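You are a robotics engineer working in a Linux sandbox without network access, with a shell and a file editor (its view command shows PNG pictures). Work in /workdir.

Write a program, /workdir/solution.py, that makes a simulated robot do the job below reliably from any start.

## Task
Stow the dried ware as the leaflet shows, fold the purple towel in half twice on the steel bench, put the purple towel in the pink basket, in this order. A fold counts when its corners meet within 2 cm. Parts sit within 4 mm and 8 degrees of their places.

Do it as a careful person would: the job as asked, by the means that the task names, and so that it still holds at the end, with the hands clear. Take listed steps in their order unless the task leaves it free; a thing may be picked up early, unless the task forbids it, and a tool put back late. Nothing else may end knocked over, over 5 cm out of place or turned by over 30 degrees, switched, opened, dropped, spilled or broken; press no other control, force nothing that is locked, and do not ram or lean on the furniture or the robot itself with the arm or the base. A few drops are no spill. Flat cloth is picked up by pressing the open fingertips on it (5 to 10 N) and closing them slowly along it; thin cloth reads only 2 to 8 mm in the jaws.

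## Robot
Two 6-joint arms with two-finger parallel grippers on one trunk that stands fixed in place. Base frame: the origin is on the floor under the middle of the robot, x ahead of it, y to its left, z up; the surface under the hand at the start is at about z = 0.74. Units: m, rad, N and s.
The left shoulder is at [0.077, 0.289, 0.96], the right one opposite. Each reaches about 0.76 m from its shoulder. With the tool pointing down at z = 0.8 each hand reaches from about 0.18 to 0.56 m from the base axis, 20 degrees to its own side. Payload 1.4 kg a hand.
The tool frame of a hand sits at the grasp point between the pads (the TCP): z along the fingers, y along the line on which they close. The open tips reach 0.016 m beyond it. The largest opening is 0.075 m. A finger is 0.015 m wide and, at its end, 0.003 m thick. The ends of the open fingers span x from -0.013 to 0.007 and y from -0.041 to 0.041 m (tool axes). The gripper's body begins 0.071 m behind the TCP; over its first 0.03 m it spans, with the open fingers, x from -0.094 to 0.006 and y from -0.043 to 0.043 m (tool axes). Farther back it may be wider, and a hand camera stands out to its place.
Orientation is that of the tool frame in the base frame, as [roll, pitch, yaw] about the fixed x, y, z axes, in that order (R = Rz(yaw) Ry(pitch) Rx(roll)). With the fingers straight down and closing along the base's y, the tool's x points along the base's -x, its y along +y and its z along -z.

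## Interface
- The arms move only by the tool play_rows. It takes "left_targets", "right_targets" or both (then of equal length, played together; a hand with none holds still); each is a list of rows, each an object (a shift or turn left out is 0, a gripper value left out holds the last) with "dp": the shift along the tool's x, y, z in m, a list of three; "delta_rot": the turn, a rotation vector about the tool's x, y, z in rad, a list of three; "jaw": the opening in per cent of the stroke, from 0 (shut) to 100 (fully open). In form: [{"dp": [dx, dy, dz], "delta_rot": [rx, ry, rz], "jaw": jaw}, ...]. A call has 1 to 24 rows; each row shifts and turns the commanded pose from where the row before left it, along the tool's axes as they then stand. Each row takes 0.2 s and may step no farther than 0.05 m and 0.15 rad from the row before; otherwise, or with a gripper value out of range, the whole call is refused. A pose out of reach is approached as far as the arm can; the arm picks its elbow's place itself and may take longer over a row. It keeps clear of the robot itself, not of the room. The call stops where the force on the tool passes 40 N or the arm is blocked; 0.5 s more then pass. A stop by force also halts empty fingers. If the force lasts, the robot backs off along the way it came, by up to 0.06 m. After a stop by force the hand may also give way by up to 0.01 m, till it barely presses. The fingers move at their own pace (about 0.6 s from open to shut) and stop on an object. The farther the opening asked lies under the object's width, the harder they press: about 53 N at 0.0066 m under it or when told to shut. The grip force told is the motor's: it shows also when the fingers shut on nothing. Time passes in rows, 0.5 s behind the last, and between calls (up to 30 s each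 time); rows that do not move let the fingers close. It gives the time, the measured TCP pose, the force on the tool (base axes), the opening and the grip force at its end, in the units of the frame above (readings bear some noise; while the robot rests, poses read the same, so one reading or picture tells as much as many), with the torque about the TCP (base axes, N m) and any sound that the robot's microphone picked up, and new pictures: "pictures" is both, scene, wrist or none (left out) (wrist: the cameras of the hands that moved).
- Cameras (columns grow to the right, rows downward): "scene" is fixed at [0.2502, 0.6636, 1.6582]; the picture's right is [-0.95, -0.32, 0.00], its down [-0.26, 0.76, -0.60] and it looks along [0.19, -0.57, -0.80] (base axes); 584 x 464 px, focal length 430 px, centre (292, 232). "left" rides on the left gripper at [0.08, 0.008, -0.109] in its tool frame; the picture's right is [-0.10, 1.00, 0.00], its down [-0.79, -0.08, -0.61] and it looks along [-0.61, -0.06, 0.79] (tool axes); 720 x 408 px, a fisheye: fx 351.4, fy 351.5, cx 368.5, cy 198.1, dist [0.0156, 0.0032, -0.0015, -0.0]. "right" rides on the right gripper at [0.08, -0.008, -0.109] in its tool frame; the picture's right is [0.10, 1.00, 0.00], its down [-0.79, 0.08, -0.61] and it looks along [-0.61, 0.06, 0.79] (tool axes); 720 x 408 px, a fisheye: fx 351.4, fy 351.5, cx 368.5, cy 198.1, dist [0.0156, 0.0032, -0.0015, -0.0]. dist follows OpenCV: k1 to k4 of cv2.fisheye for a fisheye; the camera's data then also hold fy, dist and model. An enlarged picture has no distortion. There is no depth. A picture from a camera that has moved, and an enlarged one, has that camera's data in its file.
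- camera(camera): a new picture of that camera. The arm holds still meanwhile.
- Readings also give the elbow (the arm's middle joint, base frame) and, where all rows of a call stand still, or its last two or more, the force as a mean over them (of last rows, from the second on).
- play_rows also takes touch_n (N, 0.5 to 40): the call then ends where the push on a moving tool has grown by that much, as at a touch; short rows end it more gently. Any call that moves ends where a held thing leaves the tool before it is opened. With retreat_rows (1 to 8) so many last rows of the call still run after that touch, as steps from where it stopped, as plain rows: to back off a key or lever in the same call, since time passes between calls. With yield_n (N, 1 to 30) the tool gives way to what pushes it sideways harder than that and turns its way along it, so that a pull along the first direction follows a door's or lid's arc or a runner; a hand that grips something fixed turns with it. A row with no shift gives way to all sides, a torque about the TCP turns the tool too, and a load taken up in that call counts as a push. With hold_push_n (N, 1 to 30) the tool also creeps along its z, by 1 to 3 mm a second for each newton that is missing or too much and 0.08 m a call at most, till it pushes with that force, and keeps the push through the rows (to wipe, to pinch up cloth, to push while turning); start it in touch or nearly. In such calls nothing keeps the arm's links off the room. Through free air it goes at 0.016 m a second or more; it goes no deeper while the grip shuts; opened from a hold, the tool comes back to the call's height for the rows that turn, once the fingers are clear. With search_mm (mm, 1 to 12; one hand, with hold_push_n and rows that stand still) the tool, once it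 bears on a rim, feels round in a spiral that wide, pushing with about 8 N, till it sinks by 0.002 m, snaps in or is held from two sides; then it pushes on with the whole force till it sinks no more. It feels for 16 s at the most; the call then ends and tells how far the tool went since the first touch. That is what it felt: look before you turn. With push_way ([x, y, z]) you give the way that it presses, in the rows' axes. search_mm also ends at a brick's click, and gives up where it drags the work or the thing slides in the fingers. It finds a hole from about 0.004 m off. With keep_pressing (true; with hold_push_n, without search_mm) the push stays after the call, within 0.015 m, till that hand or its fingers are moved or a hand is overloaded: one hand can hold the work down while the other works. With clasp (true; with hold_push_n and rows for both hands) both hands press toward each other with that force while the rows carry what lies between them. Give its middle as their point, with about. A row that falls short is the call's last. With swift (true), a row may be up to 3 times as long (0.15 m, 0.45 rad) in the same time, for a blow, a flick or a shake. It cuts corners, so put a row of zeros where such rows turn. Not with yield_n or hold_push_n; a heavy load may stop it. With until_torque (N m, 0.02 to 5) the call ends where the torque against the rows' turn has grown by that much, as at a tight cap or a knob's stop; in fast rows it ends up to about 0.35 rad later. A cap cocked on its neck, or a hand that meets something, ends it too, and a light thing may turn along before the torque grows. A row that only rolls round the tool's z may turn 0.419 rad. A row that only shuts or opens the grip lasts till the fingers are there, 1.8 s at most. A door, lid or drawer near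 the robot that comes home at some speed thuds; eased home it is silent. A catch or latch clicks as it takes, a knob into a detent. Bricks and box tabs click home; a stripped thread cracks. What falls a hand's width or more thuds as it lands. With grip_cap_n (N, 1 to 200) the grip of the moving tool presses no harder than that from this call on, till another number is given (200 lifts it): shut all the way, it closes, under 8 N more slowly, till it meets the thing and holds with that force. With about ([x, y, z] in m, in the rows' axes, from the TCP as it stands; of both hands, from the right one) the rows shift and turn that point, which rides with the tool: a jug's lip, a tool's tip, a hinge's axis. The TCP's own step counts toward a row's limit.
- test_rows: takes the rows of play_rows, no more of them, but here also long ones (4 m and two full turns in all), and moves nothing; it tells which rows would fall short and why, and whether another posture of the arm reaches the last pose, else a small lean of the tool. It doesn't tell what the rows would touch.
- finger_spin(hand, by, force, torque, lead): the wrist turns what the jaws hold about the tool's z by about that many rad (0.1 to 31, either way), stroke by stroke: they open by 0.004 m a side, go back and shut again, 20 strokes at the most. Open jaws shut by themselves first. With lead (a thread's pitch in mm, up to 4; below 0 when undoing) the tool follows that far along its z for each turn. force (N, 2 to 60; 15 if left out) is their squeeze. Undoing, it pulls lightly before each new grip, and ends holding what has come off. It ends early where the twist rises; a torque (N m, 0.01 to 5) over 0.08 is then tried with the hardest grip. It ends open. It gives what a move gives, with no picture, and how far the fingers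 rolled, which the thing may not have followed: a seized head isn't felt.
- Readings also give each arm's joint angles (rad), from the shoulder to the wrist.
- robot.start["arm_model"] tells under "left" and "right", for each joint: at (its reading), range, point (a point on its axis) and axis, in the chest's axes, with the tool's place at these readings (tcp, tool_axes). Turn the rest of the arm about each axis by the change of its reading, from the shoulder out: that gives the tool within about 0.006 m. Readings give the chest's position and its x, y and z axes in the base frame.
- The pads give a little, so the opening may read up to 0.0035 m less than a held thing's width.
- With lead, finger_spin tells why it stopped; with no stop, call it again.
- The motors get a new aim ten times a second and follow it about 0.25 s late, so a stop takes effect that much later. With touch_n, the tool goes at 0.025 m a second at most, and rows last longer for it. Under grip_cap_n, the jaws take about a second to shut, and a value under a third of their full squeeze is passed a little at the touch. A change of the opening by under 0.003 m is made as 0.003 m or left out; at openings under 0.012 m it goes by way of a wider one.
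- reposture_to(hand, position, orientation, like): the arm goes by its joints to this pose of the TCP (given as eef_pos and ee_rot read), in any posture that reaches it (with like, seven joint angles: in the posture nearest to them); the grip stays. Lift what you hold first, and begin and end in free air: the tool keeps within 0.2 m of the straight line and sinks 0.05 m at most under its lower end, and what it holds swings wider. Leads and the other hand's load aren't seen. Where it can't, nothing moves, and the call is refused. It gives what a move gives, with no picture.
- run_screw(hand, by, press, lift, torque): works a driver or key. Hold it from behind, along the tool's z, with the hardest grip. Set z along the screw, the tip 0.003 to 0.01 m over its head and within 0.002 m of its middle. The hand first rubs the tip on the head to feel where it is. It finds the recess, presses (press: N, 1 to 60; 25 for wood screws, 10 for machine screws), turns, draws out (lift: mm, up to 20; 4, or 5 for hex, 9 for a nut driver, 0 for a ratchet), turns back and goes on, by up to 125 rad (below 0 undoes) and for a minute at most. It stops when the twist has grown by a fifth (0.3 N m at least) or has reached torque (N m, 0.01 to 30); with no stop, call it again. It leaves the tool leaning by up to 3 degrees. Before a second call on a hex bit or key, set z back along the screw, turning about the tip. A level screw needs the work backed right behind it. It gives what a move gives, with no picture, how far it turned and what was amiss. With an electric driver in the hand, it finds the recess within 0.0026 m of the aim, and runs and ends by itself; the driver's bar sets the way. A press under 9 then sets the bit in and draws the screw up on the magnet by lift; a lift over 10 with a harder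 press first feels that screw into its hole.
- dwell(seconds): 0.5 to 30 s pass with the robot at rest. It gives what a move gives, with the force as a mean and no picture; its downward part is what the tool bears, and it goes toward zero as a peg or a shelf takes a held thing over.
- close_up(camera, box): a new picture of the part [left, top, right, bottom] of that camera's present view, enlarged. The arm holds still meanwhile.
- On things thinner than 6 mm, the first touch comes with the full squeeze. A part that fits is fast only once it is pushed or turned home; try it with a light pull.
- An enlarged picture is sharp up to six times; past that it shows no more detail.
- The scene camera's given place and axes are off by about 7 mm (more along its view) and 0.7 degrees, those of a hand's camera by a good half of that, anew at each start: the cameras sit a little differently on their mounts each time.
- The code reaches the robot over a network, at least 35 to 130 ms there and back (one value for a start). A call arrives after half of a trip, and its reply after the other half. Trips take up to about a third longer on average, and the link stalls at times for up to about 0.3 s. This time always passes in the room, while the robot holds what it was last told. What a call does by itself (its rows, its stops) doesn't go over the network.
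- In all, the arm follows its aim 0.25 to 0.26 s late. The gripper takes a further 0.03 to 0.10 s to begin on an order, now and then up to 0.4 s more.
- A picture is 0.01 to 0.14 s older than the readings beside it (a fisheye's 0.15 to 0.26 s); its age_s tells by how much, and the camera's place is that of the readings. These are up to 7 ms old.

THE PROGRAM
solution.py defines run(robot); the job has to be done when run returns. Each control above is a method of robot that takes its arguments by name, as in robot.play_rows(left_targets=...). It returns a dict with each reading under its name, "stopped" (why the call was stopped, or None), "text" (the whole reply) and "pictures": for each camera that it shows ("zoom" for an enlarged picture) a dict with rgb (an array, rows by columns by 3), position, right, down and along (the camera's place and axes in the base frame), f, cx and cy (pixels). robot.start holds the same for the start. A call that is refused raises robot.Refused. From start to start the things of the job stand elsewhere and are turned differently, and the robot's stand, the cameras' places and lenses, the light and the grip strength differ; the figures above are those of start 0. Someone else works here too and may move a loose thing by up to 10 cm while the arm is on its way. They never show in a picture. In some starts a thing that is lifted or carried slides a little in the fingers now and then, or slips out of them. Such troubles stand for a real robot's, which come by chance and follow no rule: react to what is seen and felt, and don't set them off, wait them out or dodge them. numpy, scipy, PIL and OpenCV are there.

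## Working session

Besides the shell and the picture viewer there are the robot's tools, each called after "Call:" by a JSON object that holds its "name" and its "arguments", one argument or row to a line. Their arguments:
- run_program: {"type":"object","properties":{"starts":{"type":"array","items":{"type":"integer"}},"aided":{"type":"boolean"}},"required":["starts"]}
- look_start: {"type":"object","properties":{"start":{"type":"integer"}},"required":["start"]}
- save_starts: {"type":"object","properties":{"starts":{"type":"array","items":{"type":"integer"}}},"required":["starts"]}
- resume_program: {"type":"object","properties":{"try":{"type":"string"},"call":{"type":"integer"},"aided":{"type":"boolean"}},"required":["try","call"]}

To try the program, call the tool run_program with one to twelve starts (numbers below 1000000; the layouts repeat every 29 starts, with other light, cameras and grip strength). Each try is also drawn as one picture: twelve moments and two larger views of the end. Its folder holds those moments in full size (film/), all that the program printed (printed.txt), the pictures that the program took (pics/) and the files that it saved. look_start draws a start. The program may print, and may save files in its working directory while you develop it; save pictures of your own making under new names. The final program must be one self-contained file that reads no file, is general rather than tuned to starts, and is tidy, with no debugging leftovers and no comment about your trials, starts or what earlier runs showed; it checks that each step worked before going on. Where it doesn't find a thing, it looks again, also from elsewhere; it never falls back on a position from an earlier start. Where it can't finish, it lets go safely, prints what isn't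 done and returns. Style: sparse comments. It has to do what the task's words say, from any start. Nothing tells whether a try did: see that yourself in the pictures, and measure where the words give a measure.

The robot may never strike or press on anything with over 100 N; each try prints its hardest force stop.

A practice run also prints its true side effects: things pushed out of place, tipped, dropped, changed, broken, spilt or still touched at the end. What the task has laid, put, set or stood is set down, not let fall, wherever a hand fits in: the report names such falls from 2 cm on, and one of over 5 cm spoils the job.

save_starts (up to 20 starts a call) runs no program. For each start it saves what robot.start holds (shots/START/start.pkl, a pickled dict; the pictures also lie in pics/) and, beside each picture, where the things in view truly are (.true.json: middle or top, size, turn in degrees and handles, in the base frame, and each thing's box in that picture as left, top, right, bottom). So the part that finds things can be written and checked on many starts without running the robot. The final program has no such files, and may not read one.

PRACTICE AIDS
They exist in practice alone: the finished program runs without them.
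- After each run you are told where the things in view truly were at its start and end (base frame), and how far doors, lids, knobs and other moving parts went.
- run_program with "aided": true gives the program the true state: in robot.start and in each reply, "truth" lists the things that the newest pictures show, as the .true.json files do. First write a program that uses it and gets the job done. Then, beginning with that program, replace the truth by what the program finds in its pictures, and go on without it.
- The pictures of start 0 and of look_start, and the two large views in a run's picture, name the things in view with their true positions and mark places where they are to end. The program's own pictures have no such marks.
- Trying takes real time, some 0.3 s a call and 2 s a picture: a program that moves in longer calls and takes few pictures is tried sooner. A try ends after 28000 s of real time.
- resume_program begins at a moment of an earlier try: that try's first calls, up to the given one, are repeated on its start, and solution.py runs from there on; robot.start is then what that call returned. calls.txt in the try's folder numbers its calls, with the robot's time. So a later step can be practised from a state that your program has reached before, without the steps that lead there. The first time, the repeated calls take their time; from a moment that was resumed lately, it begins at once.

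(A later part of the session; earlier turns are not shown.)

View /workdir/v/a.png

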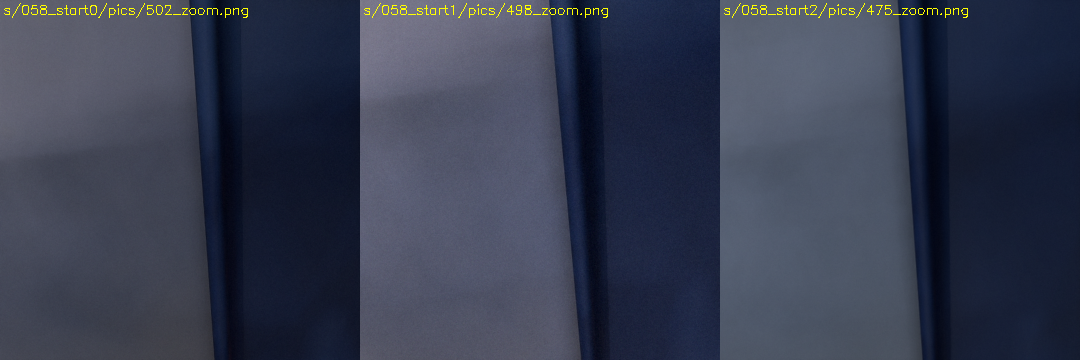

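```bash
cd /workdir; wc -l src/*.py e*.py; cat src/g_towel.py
```

```text
   177 src/a_core.py
   209 src/b_arm.py
   427 src/c_sight.py
   246 src/d_room.py
   122 src/dev.py
   424 src/e_ware.py
   334 src/f_ladles.py
    79 src/g_shape.py
   431 src/g_towel.py
    36 src/h_main.py
    55 src/x0.py
    16 e.py
    17 e1.py
     9 e2.py
    18 e3.py
    21 e4.py
    50 e5.py
    35 e5lib.py
     7 e6.py
    14 e7.py
     4 ed.py
  2731 total


CORNER_GAP, EDGE_GAP, LAYER = 0.035, 0.05, 0.009
HANG, BASKET_RIM, BASKET_FLOOR = 0.295, BENCH + 0.032, BENCH + 0.004


def tips(p, R):
    """The hand's pose that has the lower edge of the fingertips at p."""
    return p - R @ vec(np.clip(-0.025 * R[2, 0], -0.004, 0.004), 0, TIP), R


def box_round(view, p, size):
    corner = np.clip(view.project(p) - size / 2, 0, view.size - size).astype(int)
    return [*corner.tolist(), *(corner + size).tolist()]


def trunk_gap(p, R):
    return hand_points(p, R, 0.03)[1][:, 0].min() - 0.185


def awkward(arm, p, R):
    """How ill a place of the fingertips suits an arm: above 3 it cannot be taken."""
    pose = tips(p, R)
    spare = arm.spare(*pose)
    return max(0, 0.3 - spare) + 9 * (spare < 0.08) - 150 * min(0, trunk_gap(*pose))


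class Pinch:
    """A pinch across the hem, by a corner; the hem runs along, the side edge inward."""

    def __init__(self, arm, corner, inward, along, swing, lean):
        along = unit(along + np.cross(inward, UP) * np.sign(np.cross(inward, UP) @ along))
        inward = unit(inward - along * (inward @ along))
        self.arm, self.swing, self.lean = arm, swing, lean
        self.p, self.R = at(corner, BENCH + 0.002) + 0.0125 * inward + 0.014 * along, tool(bearing(along) + swing, lean)
        # Where on the cloth the inner finger takes hold.
        inner = self.p - corner + about(UP, swing) @ inward * CORNER_GAP / 2
        self.depth, self.margin = inner @ inward, inner @ along
        self.cost = awkward(arm, self.p, self.R) + (swing / 35) ** 2 + abs(lean - 12) / 50


class Hem:
    """Two neighbouring corners; the left hand is for the first."""

    def __init__(self, shape, first, second):
        self.shape, self.corners = shape, (first, second)
        self.middle, chord = (first.p + second.p) / 2, first.p - second.p
        self.yaw = wrap(bearing(chord) - 90)
        length = (second.index - first.index) % len(shape.outline) * Shape.CELL
        self.doubt = (first.doubt + second.doubt + abs(length - SIDE) / 0.03 + abs(self.yaw) / 150
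                      + 9 * (not 0.15 < np.linalg.norm(chord) < SIDE + 0.012))

    def pinches(self, arms, middle=None, spin=0.0, leans=(12, 2, 22)):
        """The best pinch for each hand, as the hem lies or after a slide."""
        R, middle = about(UP, spin), self.middle if middle is None else middle
        return [min((Pinch(arm, middle + R @ (c.p - self.middle), *(R @ e for e in (c.back, c.forth)[::arm.sign]), swing, lean)
                     for swing in range(-30, 31, 10) for lean in leans), key=lambda pinch: pinch.cost)
                for arm, c in zip(arms, self.corners)]


class Cloth(Job):
    """Looking at cloth, and pinching, carrying and sliding it."""

    def __init__(self, room):
        super().__init__(room)
        middle = room.stand.point(0, -0.124, 0)
        self.far, self.lane = middle[0] - 0.125, float(np.clip(-0.09, middle[1] - 0.075, middle[1] + 0.075))
        self.last_seen = at(np.median(room.cloth, axis=0) if len(room.cloth) else (self.far - 0.15, self.lane), BENCH)

    def overlook(self, place):
        """Both hands look at a place, from its two sides."""
        paths = {}
        for arm in self.body.arms:
            p = vec(np.clip(place[0] + 0.04, 0.3, self.far - 0.03), np.clip(place[1], -0.3, 0.15) + 0.2 * arm.sign, 0.96)
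            paths[arm] = [arm.leaned(at(arm.p, max(arm.p[2], 0.9)), arm.R), arm.leaned(p, tool(-45 * arm.sign), 0.1)]
        self.body.move({arm: path[:1] for arm, path in paths.items()})
        self.body.move({arm: path[1:] for arm, path in paths.items()}, jaw=0, rest=3)
        return [self.room.look(arm) for arm in self.body.arms]

    def see(self):
        """The towel's whole outline."""
        sweep = [vec(x, self.lane + y, BENCH) for y in (0, 0.25, -0.25) for x in (0.3, self.far)]
        for place in [self.last_seen, *sweep]:
            views = []
            with suppress(Again):
                for _ in range(3):
                    views += self.overlook(place)
                    shape = Shape(views, place)
                    if shape.sure.mean() > 0.97:
                        self.last_seen = shape.middle
                        keep('see', self, views, shape)
                        return shape
                    place = shape.outline[~shape.sure].mean(0)
        raise GiveUp("the towel was not found")

    def corner_near(self, views, p, within, above=0.0):
        corner = min(Shape(views, p, z=BENCH + 0.003 + above).corners(), key=lambda c: dist(c.p, p) + 0.005 * c.doubt, default=None)
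        keep('corner', self, views, Shape(views, p))
        if corner is None or dist(corner.p, p) > within:
            raise Again("a corner is not where it should be")
        return corner

    def hover(self, places, gap):
        """places: {arm: (fingertips' place, axes)}. Brings the open hands near them, and looks."""
        poses = {arm: tips(p + 0.03 * UP - 0.04 * R[:, 2], R) for arm, (p, R) in places.items()}
        self.body.move({arm: [(at(p, 0.86), R), (p, R)] for arm, (p, R) in poses.items()}, jaw=gap, rest=3)
        return [self.room.look(arm) for arm in places]

    def press(self, places, thick, push):
        """Sets the open fingertips on the cloth; gives the options that keep them pressed."""
        body, poses = self.body, {arm: tips(p + (0.012 + thick) * UP, R) for arm, (p, R) in places.items()}
        body.move({arm: [pose] for arm, pose in poses.items()}, step=0.02, rest=1)
        for arm, pose in poses.items():
            body.trim(arm, *pose, 0.0015, 1)
        body.move({arm: [(arm.goal()[0] - (0.012 + 0.7 * thick) * UP, None)] for arm in poses}, step=0.005)
        options = {"hold_push_n": push, "push_way": unit(sum(-R[2] for _, R in places.values())).tolist()}
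        body.play({arm: [{}] * 4 for arm in poses}, **options)
        return options

    def pinch(self, places, thick=0.0, push=6, drift=0 * UP):
        """Presses, and closes the fingers slowly along the cloth; the hand follows by drift per metre of gap."""
        options = self.press(places, thick, push)
        for _ in range(4):
            gap = max(arm.gap for arm in places)
            with suppress(Again):
                self.body.grip(list(places), 0, int(gap / 0.004) + 1, drift * gap, **options)
                break
        tlog('pinched', self.body.reply, self.room)

    def slide_jaws(self, arm, gap, still, **options):
        """Brings the jaws to a gap; the finger that lies toward still keeps its place."""
        side = arm.R[:, 1] * np.sign(arm.R[:, 1] @ still)
        for _ in range(3):
            with suppress(Again):
                change = arm.gap - gap
                return self.body.grip([arm], gap, int(abs(change) / 0.004) + 1, side * change / 2, **options)

    def mouth(self, view, corner, inward, way):
        """Where the lowest layer's edge arches clear of the bench, seen from the side; and how high."""
        view = View(self.room.robot.close_up(camera=view.arm.side, box=box_round(view, corner - 0.05 * way, 230))["pictures"]["zoom"], view.arm)
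        vivid = (view.image[..., 2] - view.image[..., 1]) * purple(view.rgb)
        cloth = (vivid > 0.28 * np.percentile(vivid[vivid > 0], 90)).astype(np.float32)
        along, depth = np.arange(-0.02, 0.12, 0.001), np.arange(-0.04, 0.04, 0.0004)
        cells = at(corner, BENCH) - along[:, None, None] * way + depth[:, None] * inward
        found = sample(cloth, view.project(cells)) > 0.5
        edge = cells[np.arange(len(along)), found.argmax(1)][found.any(1)]
        if len(edge) < 80:
            raise Again("the towel was moved")
        flat = edge[25:]
        for _ in range(4):
            middle, way, _ = straight(flat[::-1])
            inward = np.cross(UP, way) * np.sign(np.cross(UP, way) @ inward)
            flat = edge[10:][(edge[10:] - middle) @ inward < 0.0005]
        rays = edge - view.p
        edge = view.p + rays * ((middle - view.p) @ inward / (rays @ inward))[:, None]
        clear = ndimage.minimum_filter1d(edge[:, 2] - BENCH, 9)[20:-10]
        best = 20 + clear.argmax()
        log('   REL mouth', best, 'high %.1f' % (clear.max() * 1e3), ((edge[::4, 2] - BENCH) * 1e3).round().astype(int).tolist())
        return at(edge[best], BENCH), clear.max()

    def clamp(self, arm, corner, inward, way, lean, layers):
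        """Takes all layers flat between the fingers, by the edge that leaves a corner against way.
        The other hand raises an arch in that edge, and pushes it over one finger."""
        body, helper = self.body, self.other(arm)
        P = TUNE
        spot = at(corner, BENCH + 0.002) + P['d'] * inward - (P['far'] + OPEN / 2) * way
        R = tool(bearing(-inward), P['tilt'])
        self.park(arm)
        self.hover({helper: (spot, R)}, OPEN)
        rel('before', corner, self, way, inward, 'ABCD')
        options = self.press({helper: (spot, R)}, 0.002 * layers, P['push'])
        self.travel(arm, *tips(at(spot - (0.07 + P['d']) * inward, BENCH + 0.035), tool(bearing(inward) - 10, 32)), jaw=OPEN, rest=3)
        view = self.room.look(arm)
        for gap in np.arange(0.066, 0.04, -0.004):
            self.slide_jaws(helper, gap, way, keep_pressing=True, **options)
            mouth, high = self.mouth(view, corner, inward, way)
            if high > P['high']:
                break
        else:
            raise Again("the edge does not rise")
        rel('arched', mouth, self, way, inward, 'ABCD')
        rolled = lambda roll: about(np.cross(inward, UP), roll) @ tool(bearing(way), lean)
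        lower = -np.sign(rolled(45)[2, 1])
        point = lambda gap: vec(0.004, lower * (gap / 2 + 0.002), TIP)
        pose = lambda depth, z, gap=P['gap'], roll=P['roll']: (mouth + depth * inward + z * UP - rolled(roll) @ point(gap), rolled(roll))
        body.move({arm: [pose(-0.04, 0.05), pose(-0.004, 0.008)]}, step=0.025, jaw=P['gap'], rest=3)
        self.room.look(arm)
        body.trim(arm, *pose(-0.004, 0.007), 0.001, 2)
        f0 = arm.force
        body.shift(arm, -P['down'] * UP, step=0.003, rest=1)
        log('   REL down', ((arm.p - pose(0, 0)[0]) @ np.c_[way, inward, UP] * 1e3).round(1), arm.force - f0)
        P.get('zoom') and tipzoom(self.room, arm)
        h0 = helper.p
        body.shift(helper, -P['slide'] * inward, step=0.004, rest=1, keep_pressing=True, **options)
        rel('pushed', mouth, self, way, inward, 'ABCD'); log('   REL helper', ((helper.p - h0) @ np.c_[way, inward, UP] * 1e3).round(1))
        P.get('zoom') and tipzoom(self.room, arm)
        body.go(arm, *pose(-0.003, P['up']), step=0.004)
        self.slide_jaws(helper, OPEN, way, keep_pressing=True, **options)
        rel('flat', mouth, self, way, inward, 'ABCD')
        P.get('zoom') and tipzoom(self.room, arm)
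        body.go(arm, *pose(P['in'], P['z']), step=0.004, rest=1)
        rel('scooped', mouth, self, way, inward, 'ABCD')
        P.get('zoom') and tipzoom(self.room, arm)
        body.shift(helper, 0.04 * UP + 0.03 * inward, step=0.015)
        rows = [arm.row_to(arm.chain.pose(arm.solve(*pose(P['in'], P['z'], gap, P['roll'] + (P['roll2'] - P['roll']) * t))[0]), gap)
                for t, gap in zip(np.linspace(0.1, 1, 10), np.linspace(0.9 * P['gap'], 0, 10))]
        with suppress(Again):
            body.play({arm: rows + [{}]})
        rel('shut', arm.p + TIP * arm.R[:, 2], self, way, inward, 'ABCD'); log('   REL gap %.1f' % (1e3 * arm.gap))
        P.get('zoom') and tipzoom(self.room, arm)
        self.park(helper)
        return rolled(P['roll2'])

    def held_at(self, arm, p, R):
        """The pose with the fingertips at p, leaned no more than reach and trunk need."""
        poses = (tips(p, about(ASIDE, tilt) @ R) for tilt in range(0, 41, 4))
        pose = next((pose for pose in poses if trunk_gap(*pose) > 0), tips(p, R))
        for _ in range(2):
            pose = tips(p, arm.leaned(*pose, 0.07)[1])
        return pose

    def carry(self, paths, exact=False, **options):
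        """paths: {arm: [(fingertips' place, axes), ...]}."""
        paths = {arm: [self.held_at(arm, *pose) for pose in path] for arm, path in paths.items()}
        self.body.move(paths, **{"step": 0.02, "jaw": 0, "rest": 1, **options})
        if exact: tlog('  carried', self.body.reply, self.room)
        if min(arm.gap for arm in paths) < 0.0008:
            raise Again("the towel is not in the fingers")
        for arm in paths if exact else ():
            self.body.trim(arm, *paths[arm][-1], 0.002, 1)

    def let_go(self, arms, gap, by, sweep=0 * UP):
        """Opens while the hands shift, so that the held edge has room to fall, and lifts them."""
        self.body.grip(arms, gap, 8, by)
        tlog('  opened', self.body.reply, self.room)
        self.body.move({arm: [(arm.goal()[0] + sweep + 0.003 * UP, None), (arm.goal()[0] + sweep + 0.05 * UP, None)]
                        for arm in arms}, step=0.01)

    def slide(self, start, end, spin):
        """Presses the open fingertips on the towel, and moves and turns it on the bench."""
        start, end = at(start, BENCH + 0.003), at(end, BENCH + 0.003)
        cost, arm, facing, lean = min(
            ((awkward(arm, start, tool(facing, lean)) + awkward(arm, end, tool(facing + spin, lean)) + lean / 100, arm, facing, lean)
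             for arm in self.body.arms for facing in range(-135, 136, 15) for lean in (0, 12, 24)), key=lambda way: way[0])
        log('slide', start, end, spin, cost, arm.side, facing, lean)
        if cost > 3:
            raise Again("the towel is out of reach")
        self.park(self.other(arm))
        self.travel(arm, *tips(start + 0.07 * UP, tool(facing, lean)), jaw=OPEN)
        options = self.press({arm: (start, tool(facing, lean))}, 0.0, 5)
        tlog('  pressed', self.body.reply, self.room)
        self.body.go(arm, at(tips(end, tool(facing + spin, lean))[0], arm.goal()[0][2]), tool(facing + spin, lean), step=0.01, angle=0.06, rest=1, **options)
        self.body.shift(arm, 0.07 * UP, step=0.015)
        self.last_seen = end


class Folding(Cloth):
    """Spreads and folds the towel, and puts it in the basket."""

    def hem_of(self, shape):
        corners = [c for c in shape.corners() if c.doubt < 1.5]
        hem = min((Hem(shape, a, b) for a, b in product(corners, corners) if a is not b), key=lambda h: h.doubt, default=None)
        log('   hems', sorted(round(float(Hem(shape, a, b).doubt), 2) for a, b in product(corners, corners) if a is not b)[:3])
        return hem if hem and hem.doubt < 4 else None

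    def arrange(self, hem):
        """Slides the towel to where both hands can take its hem."""
        places = [(vec(x, self.lane + y, BENCH), spin) for x in (0.3, 0.32) for y in (-0.03, 0, 0.03)
                  for spin in np.arange(-30, 31, 10) - hem.yaw]
        middle, spin = min(places, key=lambda o: sum(p.cost for p in hem.pinches(self.body.arms, *o, (12,)))
                           + 2 * dist(o[0], hem.middle) + abs(o[1]) / 200)
        end = middle + about(UP, spin) @ (hem.shape.middle - hem.middle)
        self.slide(hem.shape.middle, end, np.clip(spin, -90, 90))

    def lay_out(self, pinches):
        """Hangs the towel by its hem and lays half of it down; gives the two corners that lie."""
        hang = {p.arm: (vec(self.far, self.lane + (SIDE / 2 - p.margin - 0.001) * p.arm.sign, BENCH + HANG),
                        tool(-90 * p.arm.sign + np.clip(p.swing, -10, 10), 15)) for p in pinches}
        self.carry({p.arm: [(p.p + 0.01 * UP, p.R), (p.p + 0.03 * UP, p.R)] for p in pinches}, step=0.01)
        self.carry({p.arm: [(p.p + vec(0.03, 0, 0.07), p.R), (at((p.p + top) / 2, 0.93), blend((top, p.R), (top, R), 0.5)[1])]
                    for p, (top, R) in zip(pinches, hang.values())}, step=0.025, rest=0)
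        for _ in range(2):
            self.carry({arm: [(top - 0.04 * AHEAD, R), (top, R)] for arm, (top, R) in hang.items()}, step=0.025, rest=5)
            self.carry({arm: [(at(top, BENCH + 0.006) + vec(-0.252 * np.sin(t), 0, 0.25 * np.cos(t)), R)
                              for t in np.radians([8, 22, 36, 50, 64])] for arm, (top, R) in hang.items()}, rest=3)
            views = [self.room.snap(arm) for arm in hang]
            with suppress(Again):
                a, b = (self.corner_near(views, vec(self.far - 0.065, self.lane + SIDE / 2 * arm.sign, BENCH), 0.06) for arm in hang)
                log('   far', a.p, b.p, round(a.doubt, 2), round(b.doubt, 2), dist(a.p, b.p))
                if abs(dist(a.p, b.p) - SIDE) < 0.01 and max(a.doubt, b.doubt) < 1.3:
                    return a.p, b.p
        raise Again("the towel does not lie flat")

    def first_fold(self, hem):
        arms, pinches = self.body.arms, hem.pinches(self.body.arms)
        log('   pinches', [(p.swing, p.lean, round(float(p.cost), 2)) for p in pinches])
        if max(p.cost for p in pinches) > 0.8:
            return self.arrange(hem)
        views = self.hover({p.arm: (p.p, p.R) for p in pinches}, CORNER_GAP)
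        for view, corner in zip(views, hem.corners):
            seen = self.corner_near([view], corner.p, 0.012).p
            log('   hover', ((seen - corner.p) * 1e3).round(1))
            corner.p = (corner.p + seen) / 2
        pinches = hem.pinches(arms)
        self.pinch({p.arm: (p.p, p.R) for p in pinches})
        ends = self.lay_out(pinches)
        side = unit(ends[0] - ends[1])
        way, paths = np.cross(side, UP), {}
        for p, end in zip(pinches, ends):
            end = at(end, BENCH + 0.014) - (p.depth + 0.002) * way + (TUNE['y1'] - p.margin * p.arm.sign) * side
            paths[p.arm] = [(end - 0.108 * (1 - np.sin(t)) * way + 0.078 * np.cos(t) * UP, p.arm.R) for t in np.radians([0, 25, 50, 70, 90])]
        self.carry(paths, True)
        self.let_go(arms, 0.045, 0.021 * way)
        self.last_seen = (ends[0] + ends[1]) / 2 - SIDE / 4 * way

    def second_fold(self, shape):
        """The right hand folds the right end over the left one."""
        arm, (middle, axes, _), P = self.body.right, shape.box(), TUNE
        across = axes[:, 0] * np.sign(axes[1, 0])
        way, corners = np.cross(across, UP), shape.corners()
        right, left = (min(corners, key=lambda c: dist(c.p, middle + SIDE / 4 * way + s * SIDE / 2 * across)).p for s in (-1, 1))
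        R = self.clamp(arm, right, across, way, P['lean'], 2)
        start = arm.p + TIP * arm.R[:, 2]
        rel('grip', start, self, way, across, 'ABCD')

        def arc(target, angles):
            end = at(target, BENCH + P['z2']) - P['al'] * way - P['short'] * across
            return [(start + (end - start) * (1 - np.cos(t)) / 2 + P['h'] * np.sin(t) * UP,
                     about(way, (P['r1'] - P['roll2']) * t / np.pi) @ R) for t in np.radians(angles)]

        self.carry({arm: arc(left, [15, 35, 60, 90])}, step=0.015, rest=3)
        self.room.snap(arm)
        rel('top', left, self, way, across, 'ABCD')
        self.carry({arm: arc(left, [120, 145, 165, 180])}, True, step=0.013)
        rel('tips', arm.p + TIP * arm.R[:, 2], self, way, across, 'ABCD')
        P.get('zoom') and tipzoom(self.room, arm)
        self.body.grip([arm], P['g2'], 4)
        rel('open', left, self, way, across, 'ABCD')
        self.body.shift(arm, P['s2'] * across + P['u2'] * UP, step=0.006)
        rel('out', left, self, way, across, 'ABCD')
        self.body.shift(arm, 0.05 * UP, step=0.015)
        self.last_seen = middle + SIDE / 4 * across

    def folds_in(self, shape):
        """How often the outline says that the towel is folded in half."""
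        _, _, (long, short) = shape.box()
        log('   box', shape.box()[0], round(bearing(shape.box()[1][:, 0])), long, short, 'fill %.3f' % (shape.area / long / short))
        if shape.area < 0.9 * long * short or abs(short - 0.139) > 0.012:
            return 0
        return 1 if abs(long - SIDE) < 0.015 else 2 if long < 0.155 else 0

    def find_basket(self):
        """The basket's middle, and the heading of its sides."""
        arm = self.body.left
        for x, y in product((0.03, -0.15), (0.22, 0.05, 0.35)):
            place, views = self.room.stand.point(x, y, BASKET_RIM - BENCH), []
            with suppress(Again):
                for aside in (0, 15, -15):
                    views += filter(None, [self.view_of(arm, place, aside, 0.4)])
                    shape = Shape(views, place, pink, BASKET_RIM)
                    place, axes, sides = shape.box()
                    keep('basket', self, views, shape)
                    log('   basket', place, bearing(axes[:, 0]), sides, shape.sure.mean())
                    if shape.sure.mean() > 0.8 and sides[1] > 0.18:
                        return place, (bearing(axes[:, 0]) + 45) % 90 - 45
        raise GiveUp("the basket was not found")

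    def smooth_out(self, arm):
        """Opens the fingers with the tips pressed on the cloth, which flattens the pleat, and lifts them."""
        body, R = self.body, arm.R
        options = {"hold_push_n": 4, "push_way": (-R[2]).tolist()}
        body.play({arm: [{}] * 3}, **options)
        for _ in range(3):
            with suppress(Again):
                body.grip([arm], OPEN, max(2, int((OPEN - arm.gap) / 0.005)), **options)
                break
        body.shift(arm, 0.03 * UP, step=0.01)

    def move_over(self, middle, facing, place, heading_there, lean, via):
        """Takes the folded towel by a pleat near its closed side, and lays it down with the open side trailing."""
        arm, body, OFF = self.body.left, self.body, TUNE['off']
        R, there = tool(facing, lean), tool(heading_there, lean)
        start, end = at(middle, BENCH + 0.008) - OFF * R[:, 1], place + 0.01 * UP - OFF * there[:, 1]
        self.park(self.other(arm))
        self.hover({arm: (start, R)}, OPEN)
        log('CYC before', own(self, facing), 'off', OFF, 'push', TUNE['tp'])
        self.pinch({arm: (start, R)}, 0.01, TUNE['tp'])
        g = [arm.gap]
        high, trail = BENCH + 0.095 + OFF, there[:, 1] * 1.6 * OFF
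        self.carry({arm: [(start + 0.02 * UP, R), (at(start, high), R)]}, step=0.012)
        log('CYC up    ', own(self, facing))
        self.carry({arm: [*via, (at(end + trail, high), there)]}, angle=0.08)
        self.carry({arm: [(end + trail + (0.036 + OFF) * UP, there), (end + max(0.033 - OFF, 0.01) * UP, there), (end, there)]}, True, step=0.01)
        g.append(arm.gap)
        log('CYC down  ', own(self, heading_there))
        self.smooth_out(arm)
        log('CYC after ', own(self, heading_there), (np.array(g) * 1e3).round(1))
        body.shift(arm, 0.03 * UP - 0.04 * there[:, 2], step=0.015)
        self.last_seen = place

    def put_down(self):
        """After a mishap: lowers what is in the fingers, and lets go."""
        arms = [arm for arm in self.body.arms if 0.0008 < arm.gap < 0.015]
        for arm in self.body.arms:
            arm.aim = arm.read_pose()
        if arms:
            with suppress(Again):
                self.carry({arm: [(vec(max(arm.p[0] - 0.7 * (arm.p[2] - BENCH), 0.26), arm.p[1], BENCH + 0.012), arm.R)] for arm in arms})
        with suppress(Again):
            self.let_go([arm for arm in self.body.arms if arm.p[2] < 0.9] or self.body.arms, 0.04, 0.003 * UP)

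    def run(self):
        basket = (vec(.68, .3, 0), 0) if TUNE.get('dry') else self.find_basket()
        for _ in range(TUNE.get('tries', 14)):
            shape = self.see()
            folds = self.folds_in(shape)
            try:
                if folds == 2:
                    return
                if folds == 1:
                    self.second_fold(shape)
                    TUNE['done'] = 1
                elif TUNE.get('done'): return
                elif hem := self.hem_of(shape):
                    self.first_fold(hem)
                else:
                    break
            except Again as why:
                log('   AGAIN', why)
                self.put_down()
        raise GiveUp("the towel could not be folded")
```

```bash
cd /workdir; cat src/a_core.py src/b_arm.py
```

```text
"""Stows the ware on its stand, folds the towel twice and puts it in the basket."""
from contextlib import suppress
from itertools import product

import cv2
import numpy as np
from scipy import ndimage
from scipy.optimize import least_squares
from scipy.spatial.transform import Rotation

BENCH = 0.74
TIP = 0.016
OPEN = 0.075
BOWLS, LADLES = 6, 3
UP = np.array([0.0, 0.0, 1.0])


class GiveUp(Exception):
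    """A step cannot be finished."""


    """An attempt went wrong; it may work after a new look."""


def vec(*a):
    return np.array(a, float)


def at(p, z):
    return vec(p[0], p[1], z)


def unit(v):
    v = np.asarray(v, float)
    return v / (np.linalg.norm(v, axis=-1, keepdims=True) + 1e-12)


def dist(a, b):
    return float(np.hypot(a[0] - b[0], a[1] - b[1]))


def heading(deg):
    return vec(np.cos(np.radians(deg)), np.sin(np.radians(deg)), 0)


def bearing(v):
    return float(np.degrees(np.arctan2(v[1], v[0])))


def wrap(deg):
    return (deg + 180) % 360 - 180


def turn(v):
    return cv2.Rodrigues(np.asarray(v, float).reshape(3, 1))[0]


def turn_of(R):
    return Rotation.from_matrix(R).as_rotvec()


def about(axis, deg):
    return turn(unit(axis) * np.radians(deg))


def tool(az=0.0, tilt=0.0, roll=0.0):
    """Tool axes: fingers leaning by tilt from straight down toward az, then rolled."""
    return about(UP, az) @ about((0, 1, 0), -tilt) @ about(UP, roll) @ np.diag([-1.0, 1.0, -1.0])


class Chain:
    """An arm's geometry; angles are the six real joints."""

    AXIS_AT = np.array([[0.06, 0, 0], [0.08, 0, 0], [0.08, 0, 0.264],
                        [0.325, 0, 0.324], [0.399, 0, 0.324], [0.434, 0, 0.324]])
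    TCP_AT = vec(0.5653, 0, 0.28)
    TCP_AXES = np.array([[0, 0, 1.0], [0, 1, 0], [-1, 0, 0]])
    ZERO = vec(0, 0, np.pi / 2, 0, np.pi / 2, 0)
    MASSES = ((1.3, vec(0.08, 0, 0.13)), (0.9, vec(0.2, 0, 0.315)), (0.45, vec(0.38, 0, 0.35)),
              (0.4, vec(0.42, 0, 0.325)), (0.7, vec(0.49, 0, 0.31)))

    def __init__(self, side, start):
        self.sign = s = 1 if side == "left" else -1
        self.origin = np.round(start["chest position"], 3) + vec(0, 0.3 * s, 0)
        self.axes = np.array([[0, 0, -s], [0, 1, 0], [0, 1, 0], [0, 1, 0], [0, 0, s], [-s, 0, 0]], float)
        self.range = np.delete(np.array(start["arm_model"][side]["range"]), 2, axis=0)

    def frames(self, q):
        R, t, out = np.eye(3), self.origin, []
        for point, axis, angle in zip(self.AXIS_AT, self.axes, q - self.ZERO):
            r = turn(axis * angle)
            t, R = t + R @ (point - r @ point), R @ r
            out.append((t, R))
        return out

    def pose(self, q):
        t, R = self.frames(q)[-1]
        return t + R @ self.TCP_AT, R @ self.TCP_AXES

    def load(self, q, burden=0.0):
        """Torque of the arm's weight and a mass in its hand at each joint."""
        frames, torque = self.frames(q), np.zeros(6)
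        mass, moment = burden, burden * (frames[5][0] + frames[5][1] @ self.TCP_AT)
        for i in range(5, 0, -1):
            (t, R), (m, centre) = frames[i], self.MASSES[i - 1]
            mass, moment = mass + m, moment + m * (t + R @ centre)
            lever, axis = moment - mass * (t + R @ self.AXIS_AT[i]), R @ self.axes[i]
            torque[i] = 9.81 * (axis[1] * lever[0] - axis[0] * lever[1])
        return torque

    def solve(self, p, R):
        """Joint angles for a pose, and how far (rad) the elbow is from straight; below 0: out of reach."""
        w = p - 0.1663 * R[:, 2] - 0.044 * R[:, 0] - self.origin - self.AXIS_AT[0]
        az = np.arctan2(w[1], w[0])
        out, side = vec(np.cos(az), np.sin(az), 0), vec(-np.sin(az), np.cos(az), 0)
        z = R[:, 2]
        yaw, pitch = np.arcsin(np.clip(z @ side, -1, 1)), np.arctan2(-z[2], z @ out)
        r, h = w @ out - 0.074 * np.cos(pitch) - 0.02, w[2] + 0.074 * np.sin(pitch)
        a, b, d = 0.264, 0.2522, np.hypot(r, h)
        shoulder = np.pi / 2 - np.arctan2(h, r) - np.arccos(np.clip((a * a + d * d - b * b) / (2 * a * d), -1, 1))
        elbow = np.pi + 0.2402 - np.arccos(np.clip((a * a + b * b - d * d) / (2 * a * b), -1, 1))
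        x0 = -(out * np.sin(pitch) + UP * np.cos(pitch))
        roll = np.arctan2(R[:, 0] @ np.cross(z, x0), R[:, 0] @ x0)
        q = vec(-self.sign * az, shoulder, elbow, pitch - shoulder - elbow + np.pi / 2,
                np.pi / 2 + self.sign * yaw, -self.sign * roll)
        return q, 12 * (a + b - d)


class Camera:
    """A picture with the place and axes (right, down, along) it was taken from."""

    def __init__(self, data, p=None, R=None):
        self.data, self.rgb = data, data["rgb"]
        self.p = np.array(data["position"], float) if p is None else p
        if R is None:
            u, _, v = np.linalg.svd(np.c_[data["right"], data["down"], data["along"]])
            R = u @ v
        self.R = R
        self.f = vec(data["f"], data.get("fy", data["f"]))
        self.centre = vec(data["cx"], data["cy"])
        self.dist = data.get("dist")
        self.size = vec(*self.rgb.shape[1::-1])

    def _bend(self, t):
        k, t2 = self.dist, t * t
        return t * (1 + t2 * (k[0] + t2 * (k[1] + t2 * (k[2] + t2 * k[3]))))

    def project(self, points):
        d = (np.asarray(points, float) - self.p) @ self.R
        if self.dist is None:
            return self.centre + self.f * d[..., :2] / np.maximum(d[..., 2:], 1e-4)
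        r = np.hypot(d[..., :1], d[..., 1:2]) + 1e-12
        return self.centre + self.f * d[..., :2] / r * self._bend(np.arctan2(r, d[..., 2:]))

    def rays(self, pixels):
        m = (np.asarray(pixels, float) - self.centre) / self.f
        if self.dist is None:
            return unit(np.concatenate([m, np.ones_like(m[..., :1])], -1)) @ self.R.T
        t = r = np.hypot(m[..., :1], m[..., 1:]) + 1e-12
        for _ in range(6):
            t = t + r - self._bend(t)
        return np.concatenate([m / r * np.sin(t), np.cos(t)], -1) @ self.R.T

    def on_level(self, pixels, z):
        d = self.rays(pixels)
        return self.p + d * ((z - self.p[2]) / np.minimum(d[..., 2:], -1e-3))

    def sees(self, pixels, margin=3):
        return np.all((pixels > margin) & (pixels < self.size - margin), axis=-1)


def sample(image, pixels):
    flat = np.asarray(pixels, np.float32).reshape(-1, 2)
    grid = np.r_[flat, np.zeros((-len(flat) % 512 or 512, 2), np.float32)].reshape(-1, 512, 2) - 0.5
    out = cv2.remap(image, grid[..., 0], grid[..., 1], cv2.INTER_LINEAR, borderMode=cv2.BORDER_REPLICATE)
    return out.reshape((-1,) + image.shape[2:])[:len(flat)].reshape(np.shape(pixels)[:-1] + image.shape[2:])


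class Arm:
    """One arm. All poses given to it and read from it are true ones, by its calibration."""

    # Joint offsets, shift and lean of the foot, shift and turn of the camera on its mount, sag per N m.
    MEAN = np.radians(np.r_[0, -0.4, np.zeros(8), -0.7, np.zeros(6), 0.075, 0.14, 0.45])
    SPREAD = np.r_[[0.01, 0.017, 0.017, 0.05, 0.04, 0.06], [0.015] * 3, [0.005] * 2, [0.004] * 3, [0.005] * 3,
                   np.radians([0.03, 0.06, 0.2])]

    def __init__(self, robot, side):
        self.robot, self.side = robot, side
        self.chain = Chain(side, robot.start)
        self.sign = self.chain.sign
        self.foot = self.chain.origin + Chain.AXIS_AT[0]
        self.x, self.mean, self.spread = self.MEAN.copy(), self.MEAN, self.SPREAD
        self.slack = np.zeros(6)
        self.burden = 0.0
        self.reply = robot.start
        self.aim = self.read_pose()
        cam = Camera(robot.start["pictures"][side])
        self.mount = self.aim[1].T @ (cam.p - self.aim[0]), self.aim[1].T @ cam.R

    def read_pose(self):
        return (np.array(self.reply[self.side + "_eef_pos"], float),
                Rotation.from_euler("xyz", self.reply[self.side + "_ee_rot"]).as_matrix())

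    @property
    def q(self):
        return np.delete(np.array(self.reply[self.side + "_joint angles"], float), 2)

    @property
    def gap(self):
        return self.reply[self.side + "_finger_gap"]

    @property
    def force(self):
        return np.array(self.reply[self.side + "_force"], float)

    @property
    def pose(self):
        return self.true_pose(self.q)

    @property
    def p(self):
        return self.pose[0]

    @property
    def R(self):
        return self.pose[1]

    def bent(self, load, slack):
        return self.x[:6] + np.r_[0, self.x[17:20], 0, 0] * load + slack

    def lean(self):
        return turn(np.r_[self.x[9:11], 0])

    def placed(self, p, R):
        """From the chain's frame to the room."""
        lean = self.lean()
        return self.foot + self.x[6:9] + (p - self.foot) @ lean.T, lean @ R

    def true_pose(self, q):
        return self.placed(*self.chain.pose(q + self.bent(self.chain.load(q, self.burden), self.slack)))

    def camera_in_hand(self):
        return self.mount[0] + self.x[11:14], turn(self.x[14:17]) @ self.mount[1]

    def solve(self, p, R):
        """Motor angles for a true pose, and the room (rad) left to the limits."""
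        lean = self.lean()
        q, stretch = self.chain.solve(self.foot + (p - self.foot - self.x[6:9]) @ lean, lean.T @ R)
        q = q - self.bent(self.chain.load(q, self.burden), self.slack)
        return q, min((q - self.chain.range[:, 0]).min(), (self.chain.range[:, 1] - q).min(), stretch)

    def spare(self, p, R):
        return self.solve(p, R)[1]

    def goal(self):
        """The true pose that the present command stands for."""
        return self.true_pose(self.chain.solve(*self.aim)[0])

    def azimuth(self, p):
        return bearing(np.asarray(p, float)[:2] - self.foot[:2])

    def leaned(self, p, R, spare=0.03):
        """The pose, leaned outward no more than its reach needs."""
        axis = np.cross(heading(self.azimuth(p)), UP)
        for lean in range(0, 50, 2):
            if self.spare(p, about(axis, lean) @ R) > spare:
                return p, about(axis, lean) @ R
        raise Again(f"the {self.side} hand cannot reach {np.round(p, 3)}")

    def midway(self, a, b):
        """The pose halfway between two, turned the way round that the wrist can go."""
        return (a[0] + b[0]) / 2, self.true_pose((self.solve(*a)[0] + self.solve(*b)[0]) / 2)[1]

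    def row_to(self, aim, jaw=None):
        (p0, R0), (p1, R1) = self.aim, aim
        self.aim = aim
        row = {"dp": (R0.T @ (p1 - p0)).tolist(), "delta_rot": turn_of(R0.T @ R1).tolist()}
        if jaw is not None:
            row["jaw"] = float(np.clip(jaw / OPEN * 100, 0, 100))
        return row


def steps_between(a, b, step, angle):
    return max(1, int(np.ceil(max(np.linalg.norm(b[0] - a[0]) / step,
                                  np.linalg.norm(turn_of(a[1].T @ b[1])) / angle) - 1e-6)))


def blend(a, b, t):
    return a[0] + (b[0] - a[0]) * t, a[1] @ turn(turn_of(a[1].T @ b[1]) * t)


class Robot:
    """Both arms; plays paths of true poses."""

    def __init__(self, robot):
        self.robot = robot
        self.left, self.right = self.arms = Arm(robot, "left"), Arm(robot, "right")
        self.reply = robot.start

    def take(self, reply):
        self.reply = self.left.reply = self.right.reply = reply
        return reply

    def play(self, rows, **options):
        """rows: {arm: list}. Tells whether it ended at a touch that was asked for; other stops raise Again."""
        count = len(next(iter(rows.values())))
        size = int(np.ceil(count / np.ceil(count / 24)))
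        for i in range(0, count, size):
            try:
                reply = self.take(self.robot.play_rows(
                    **{arm.side + "_targets": r[i:i + size] for arm, r in rows.items()}, **options))
                stopped = reply["stopped"] or ("out of reach" if "hand out of reach" in reply["text"] else None)
            except self.robot.Refused as why:
                stopped = f"refused: {why}"
            if stopped:
                for arm in rows:
                    arm.aim = arm.read_pose()
                if "as much as was asked" in stopped:
                    return True
                raise Again(stopped)
        for arm in rows:
            if "hold_push_n" in options or np.linalg.norm(arm.read_pose()[0] - arm.aim[0]) > 0.02:
                arm.aim = arm.read_pose()
        return False

    def aims(self, paths, step, angle):
        """Commands along paths {arm: [(p, R), ...]} of equal length; R None keeps the axes."""
        now, aims = {arm: arm.goal() for arm in paths}, []
        for legs in zip(*paths.values()):
            to = {arm: (np.asarray(p, float), now[arm][1] if R is None else R) for arm, (p, R) in zip(paths, legs)}
            stages = [to]
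            if any(np.linalg.norm(turn_of(now[arm][1].T @ to[arm][1])) > 1.6 for arm in paths):
                stages = [{arm: arm.midway(now[arm], to[arm]) for arm in paths}, to]
            for to in stages:
                n = max(steps_between(now[arm], to[arm], step, angle) for arm in paths)
                aims += [{arm: arm.chain.pose(arm.solve(*arm.leaned(*blend(now[arm], to[arm], (i + 1) / n)))[0])
                          for arm in paths} for i in range(n)]
                now = to
        return aims

    def can(self, paths):
        """Whether the arms can follow these paths without meeting the trunk or each other."""
        kept = {arm: arm.aim for arm in paths}
        try:
            aims = self.aims(paths, 0.035, 0.12)
            aims = aims[::-1][::int(np.ceil(len(aims) / 24))][::-1]
            rows = {arm.side + "_targets": [arm.row_to(aim[arm]) for aim in aims] for arm in paths}
            return "fall short" not in self.robot.test_rows(**rows)["text"]
        except (Again, self.robot.Refused):
            return False
        finally:
            for arm in paths:
                arm.aim = kept[arm]

    def move(self, paths, step=0.035, angle=0.12, jaw=None, rest=0, **options):
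        rows = {arm: [] for arm in paths}
        for aims in self.aims(paths, step, angle):
            n = max(steps_between(arm.aim, aim, 0.049, 0.147) for arm, aim in aims.items())
            for arm, aim in aims.items():
                rows[arm] += [arm.row_to(blend(arm.aim, aim, 1 / (n - i)), jaw) for i in range(n)]
        for arm in paths:
            rows[arm] += [{}] * rest
        return self.play(rows, **options)

    def go(self, arm, p, R=None, **options):
        return self.move({arm: [(p, R)]}, **options)

    def shift(self, arm, by, **options):
        return self.go(arm, arm.goal()[0] + by, **options)

    def trim(self, arm, p, R, within=0.001, tries=3):
        """Corrects the command till the soft joints have brought the hand to a pose."""
        for _ in range(tries):
            (at_p, at_R), (aim_p, aim_R) = arm.pose, arm.goal()
            if np.linalg.norm(p - at_p) < within and np.linalg.norm(turn_of(R @ at_R.T)) < 0.02:
                break
            self.go(arm, aim_p + p - at_p, R @ at_R.T @ aim_R, step=0.01, rest=1)

    def grip(self, arms, gap, rows=1, by=0 * UP, **options):
        """Brings the jaws to a gap, in so many even rows, while the hands shift by a little."""
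        return self.play({arm: [arm.row_to((arm.aim[0] + arm.aim[1] @ arm.R.T @ by / rows, arm.aim[1]), g)
                                for g in np.linspace(arm.gap, gap, rows + 1)[1:]] for arm in arms}, **options)

    def dwell(self, seconds=0.5):
        return self.take(self.robot.dwell(seconds=seconds))
```

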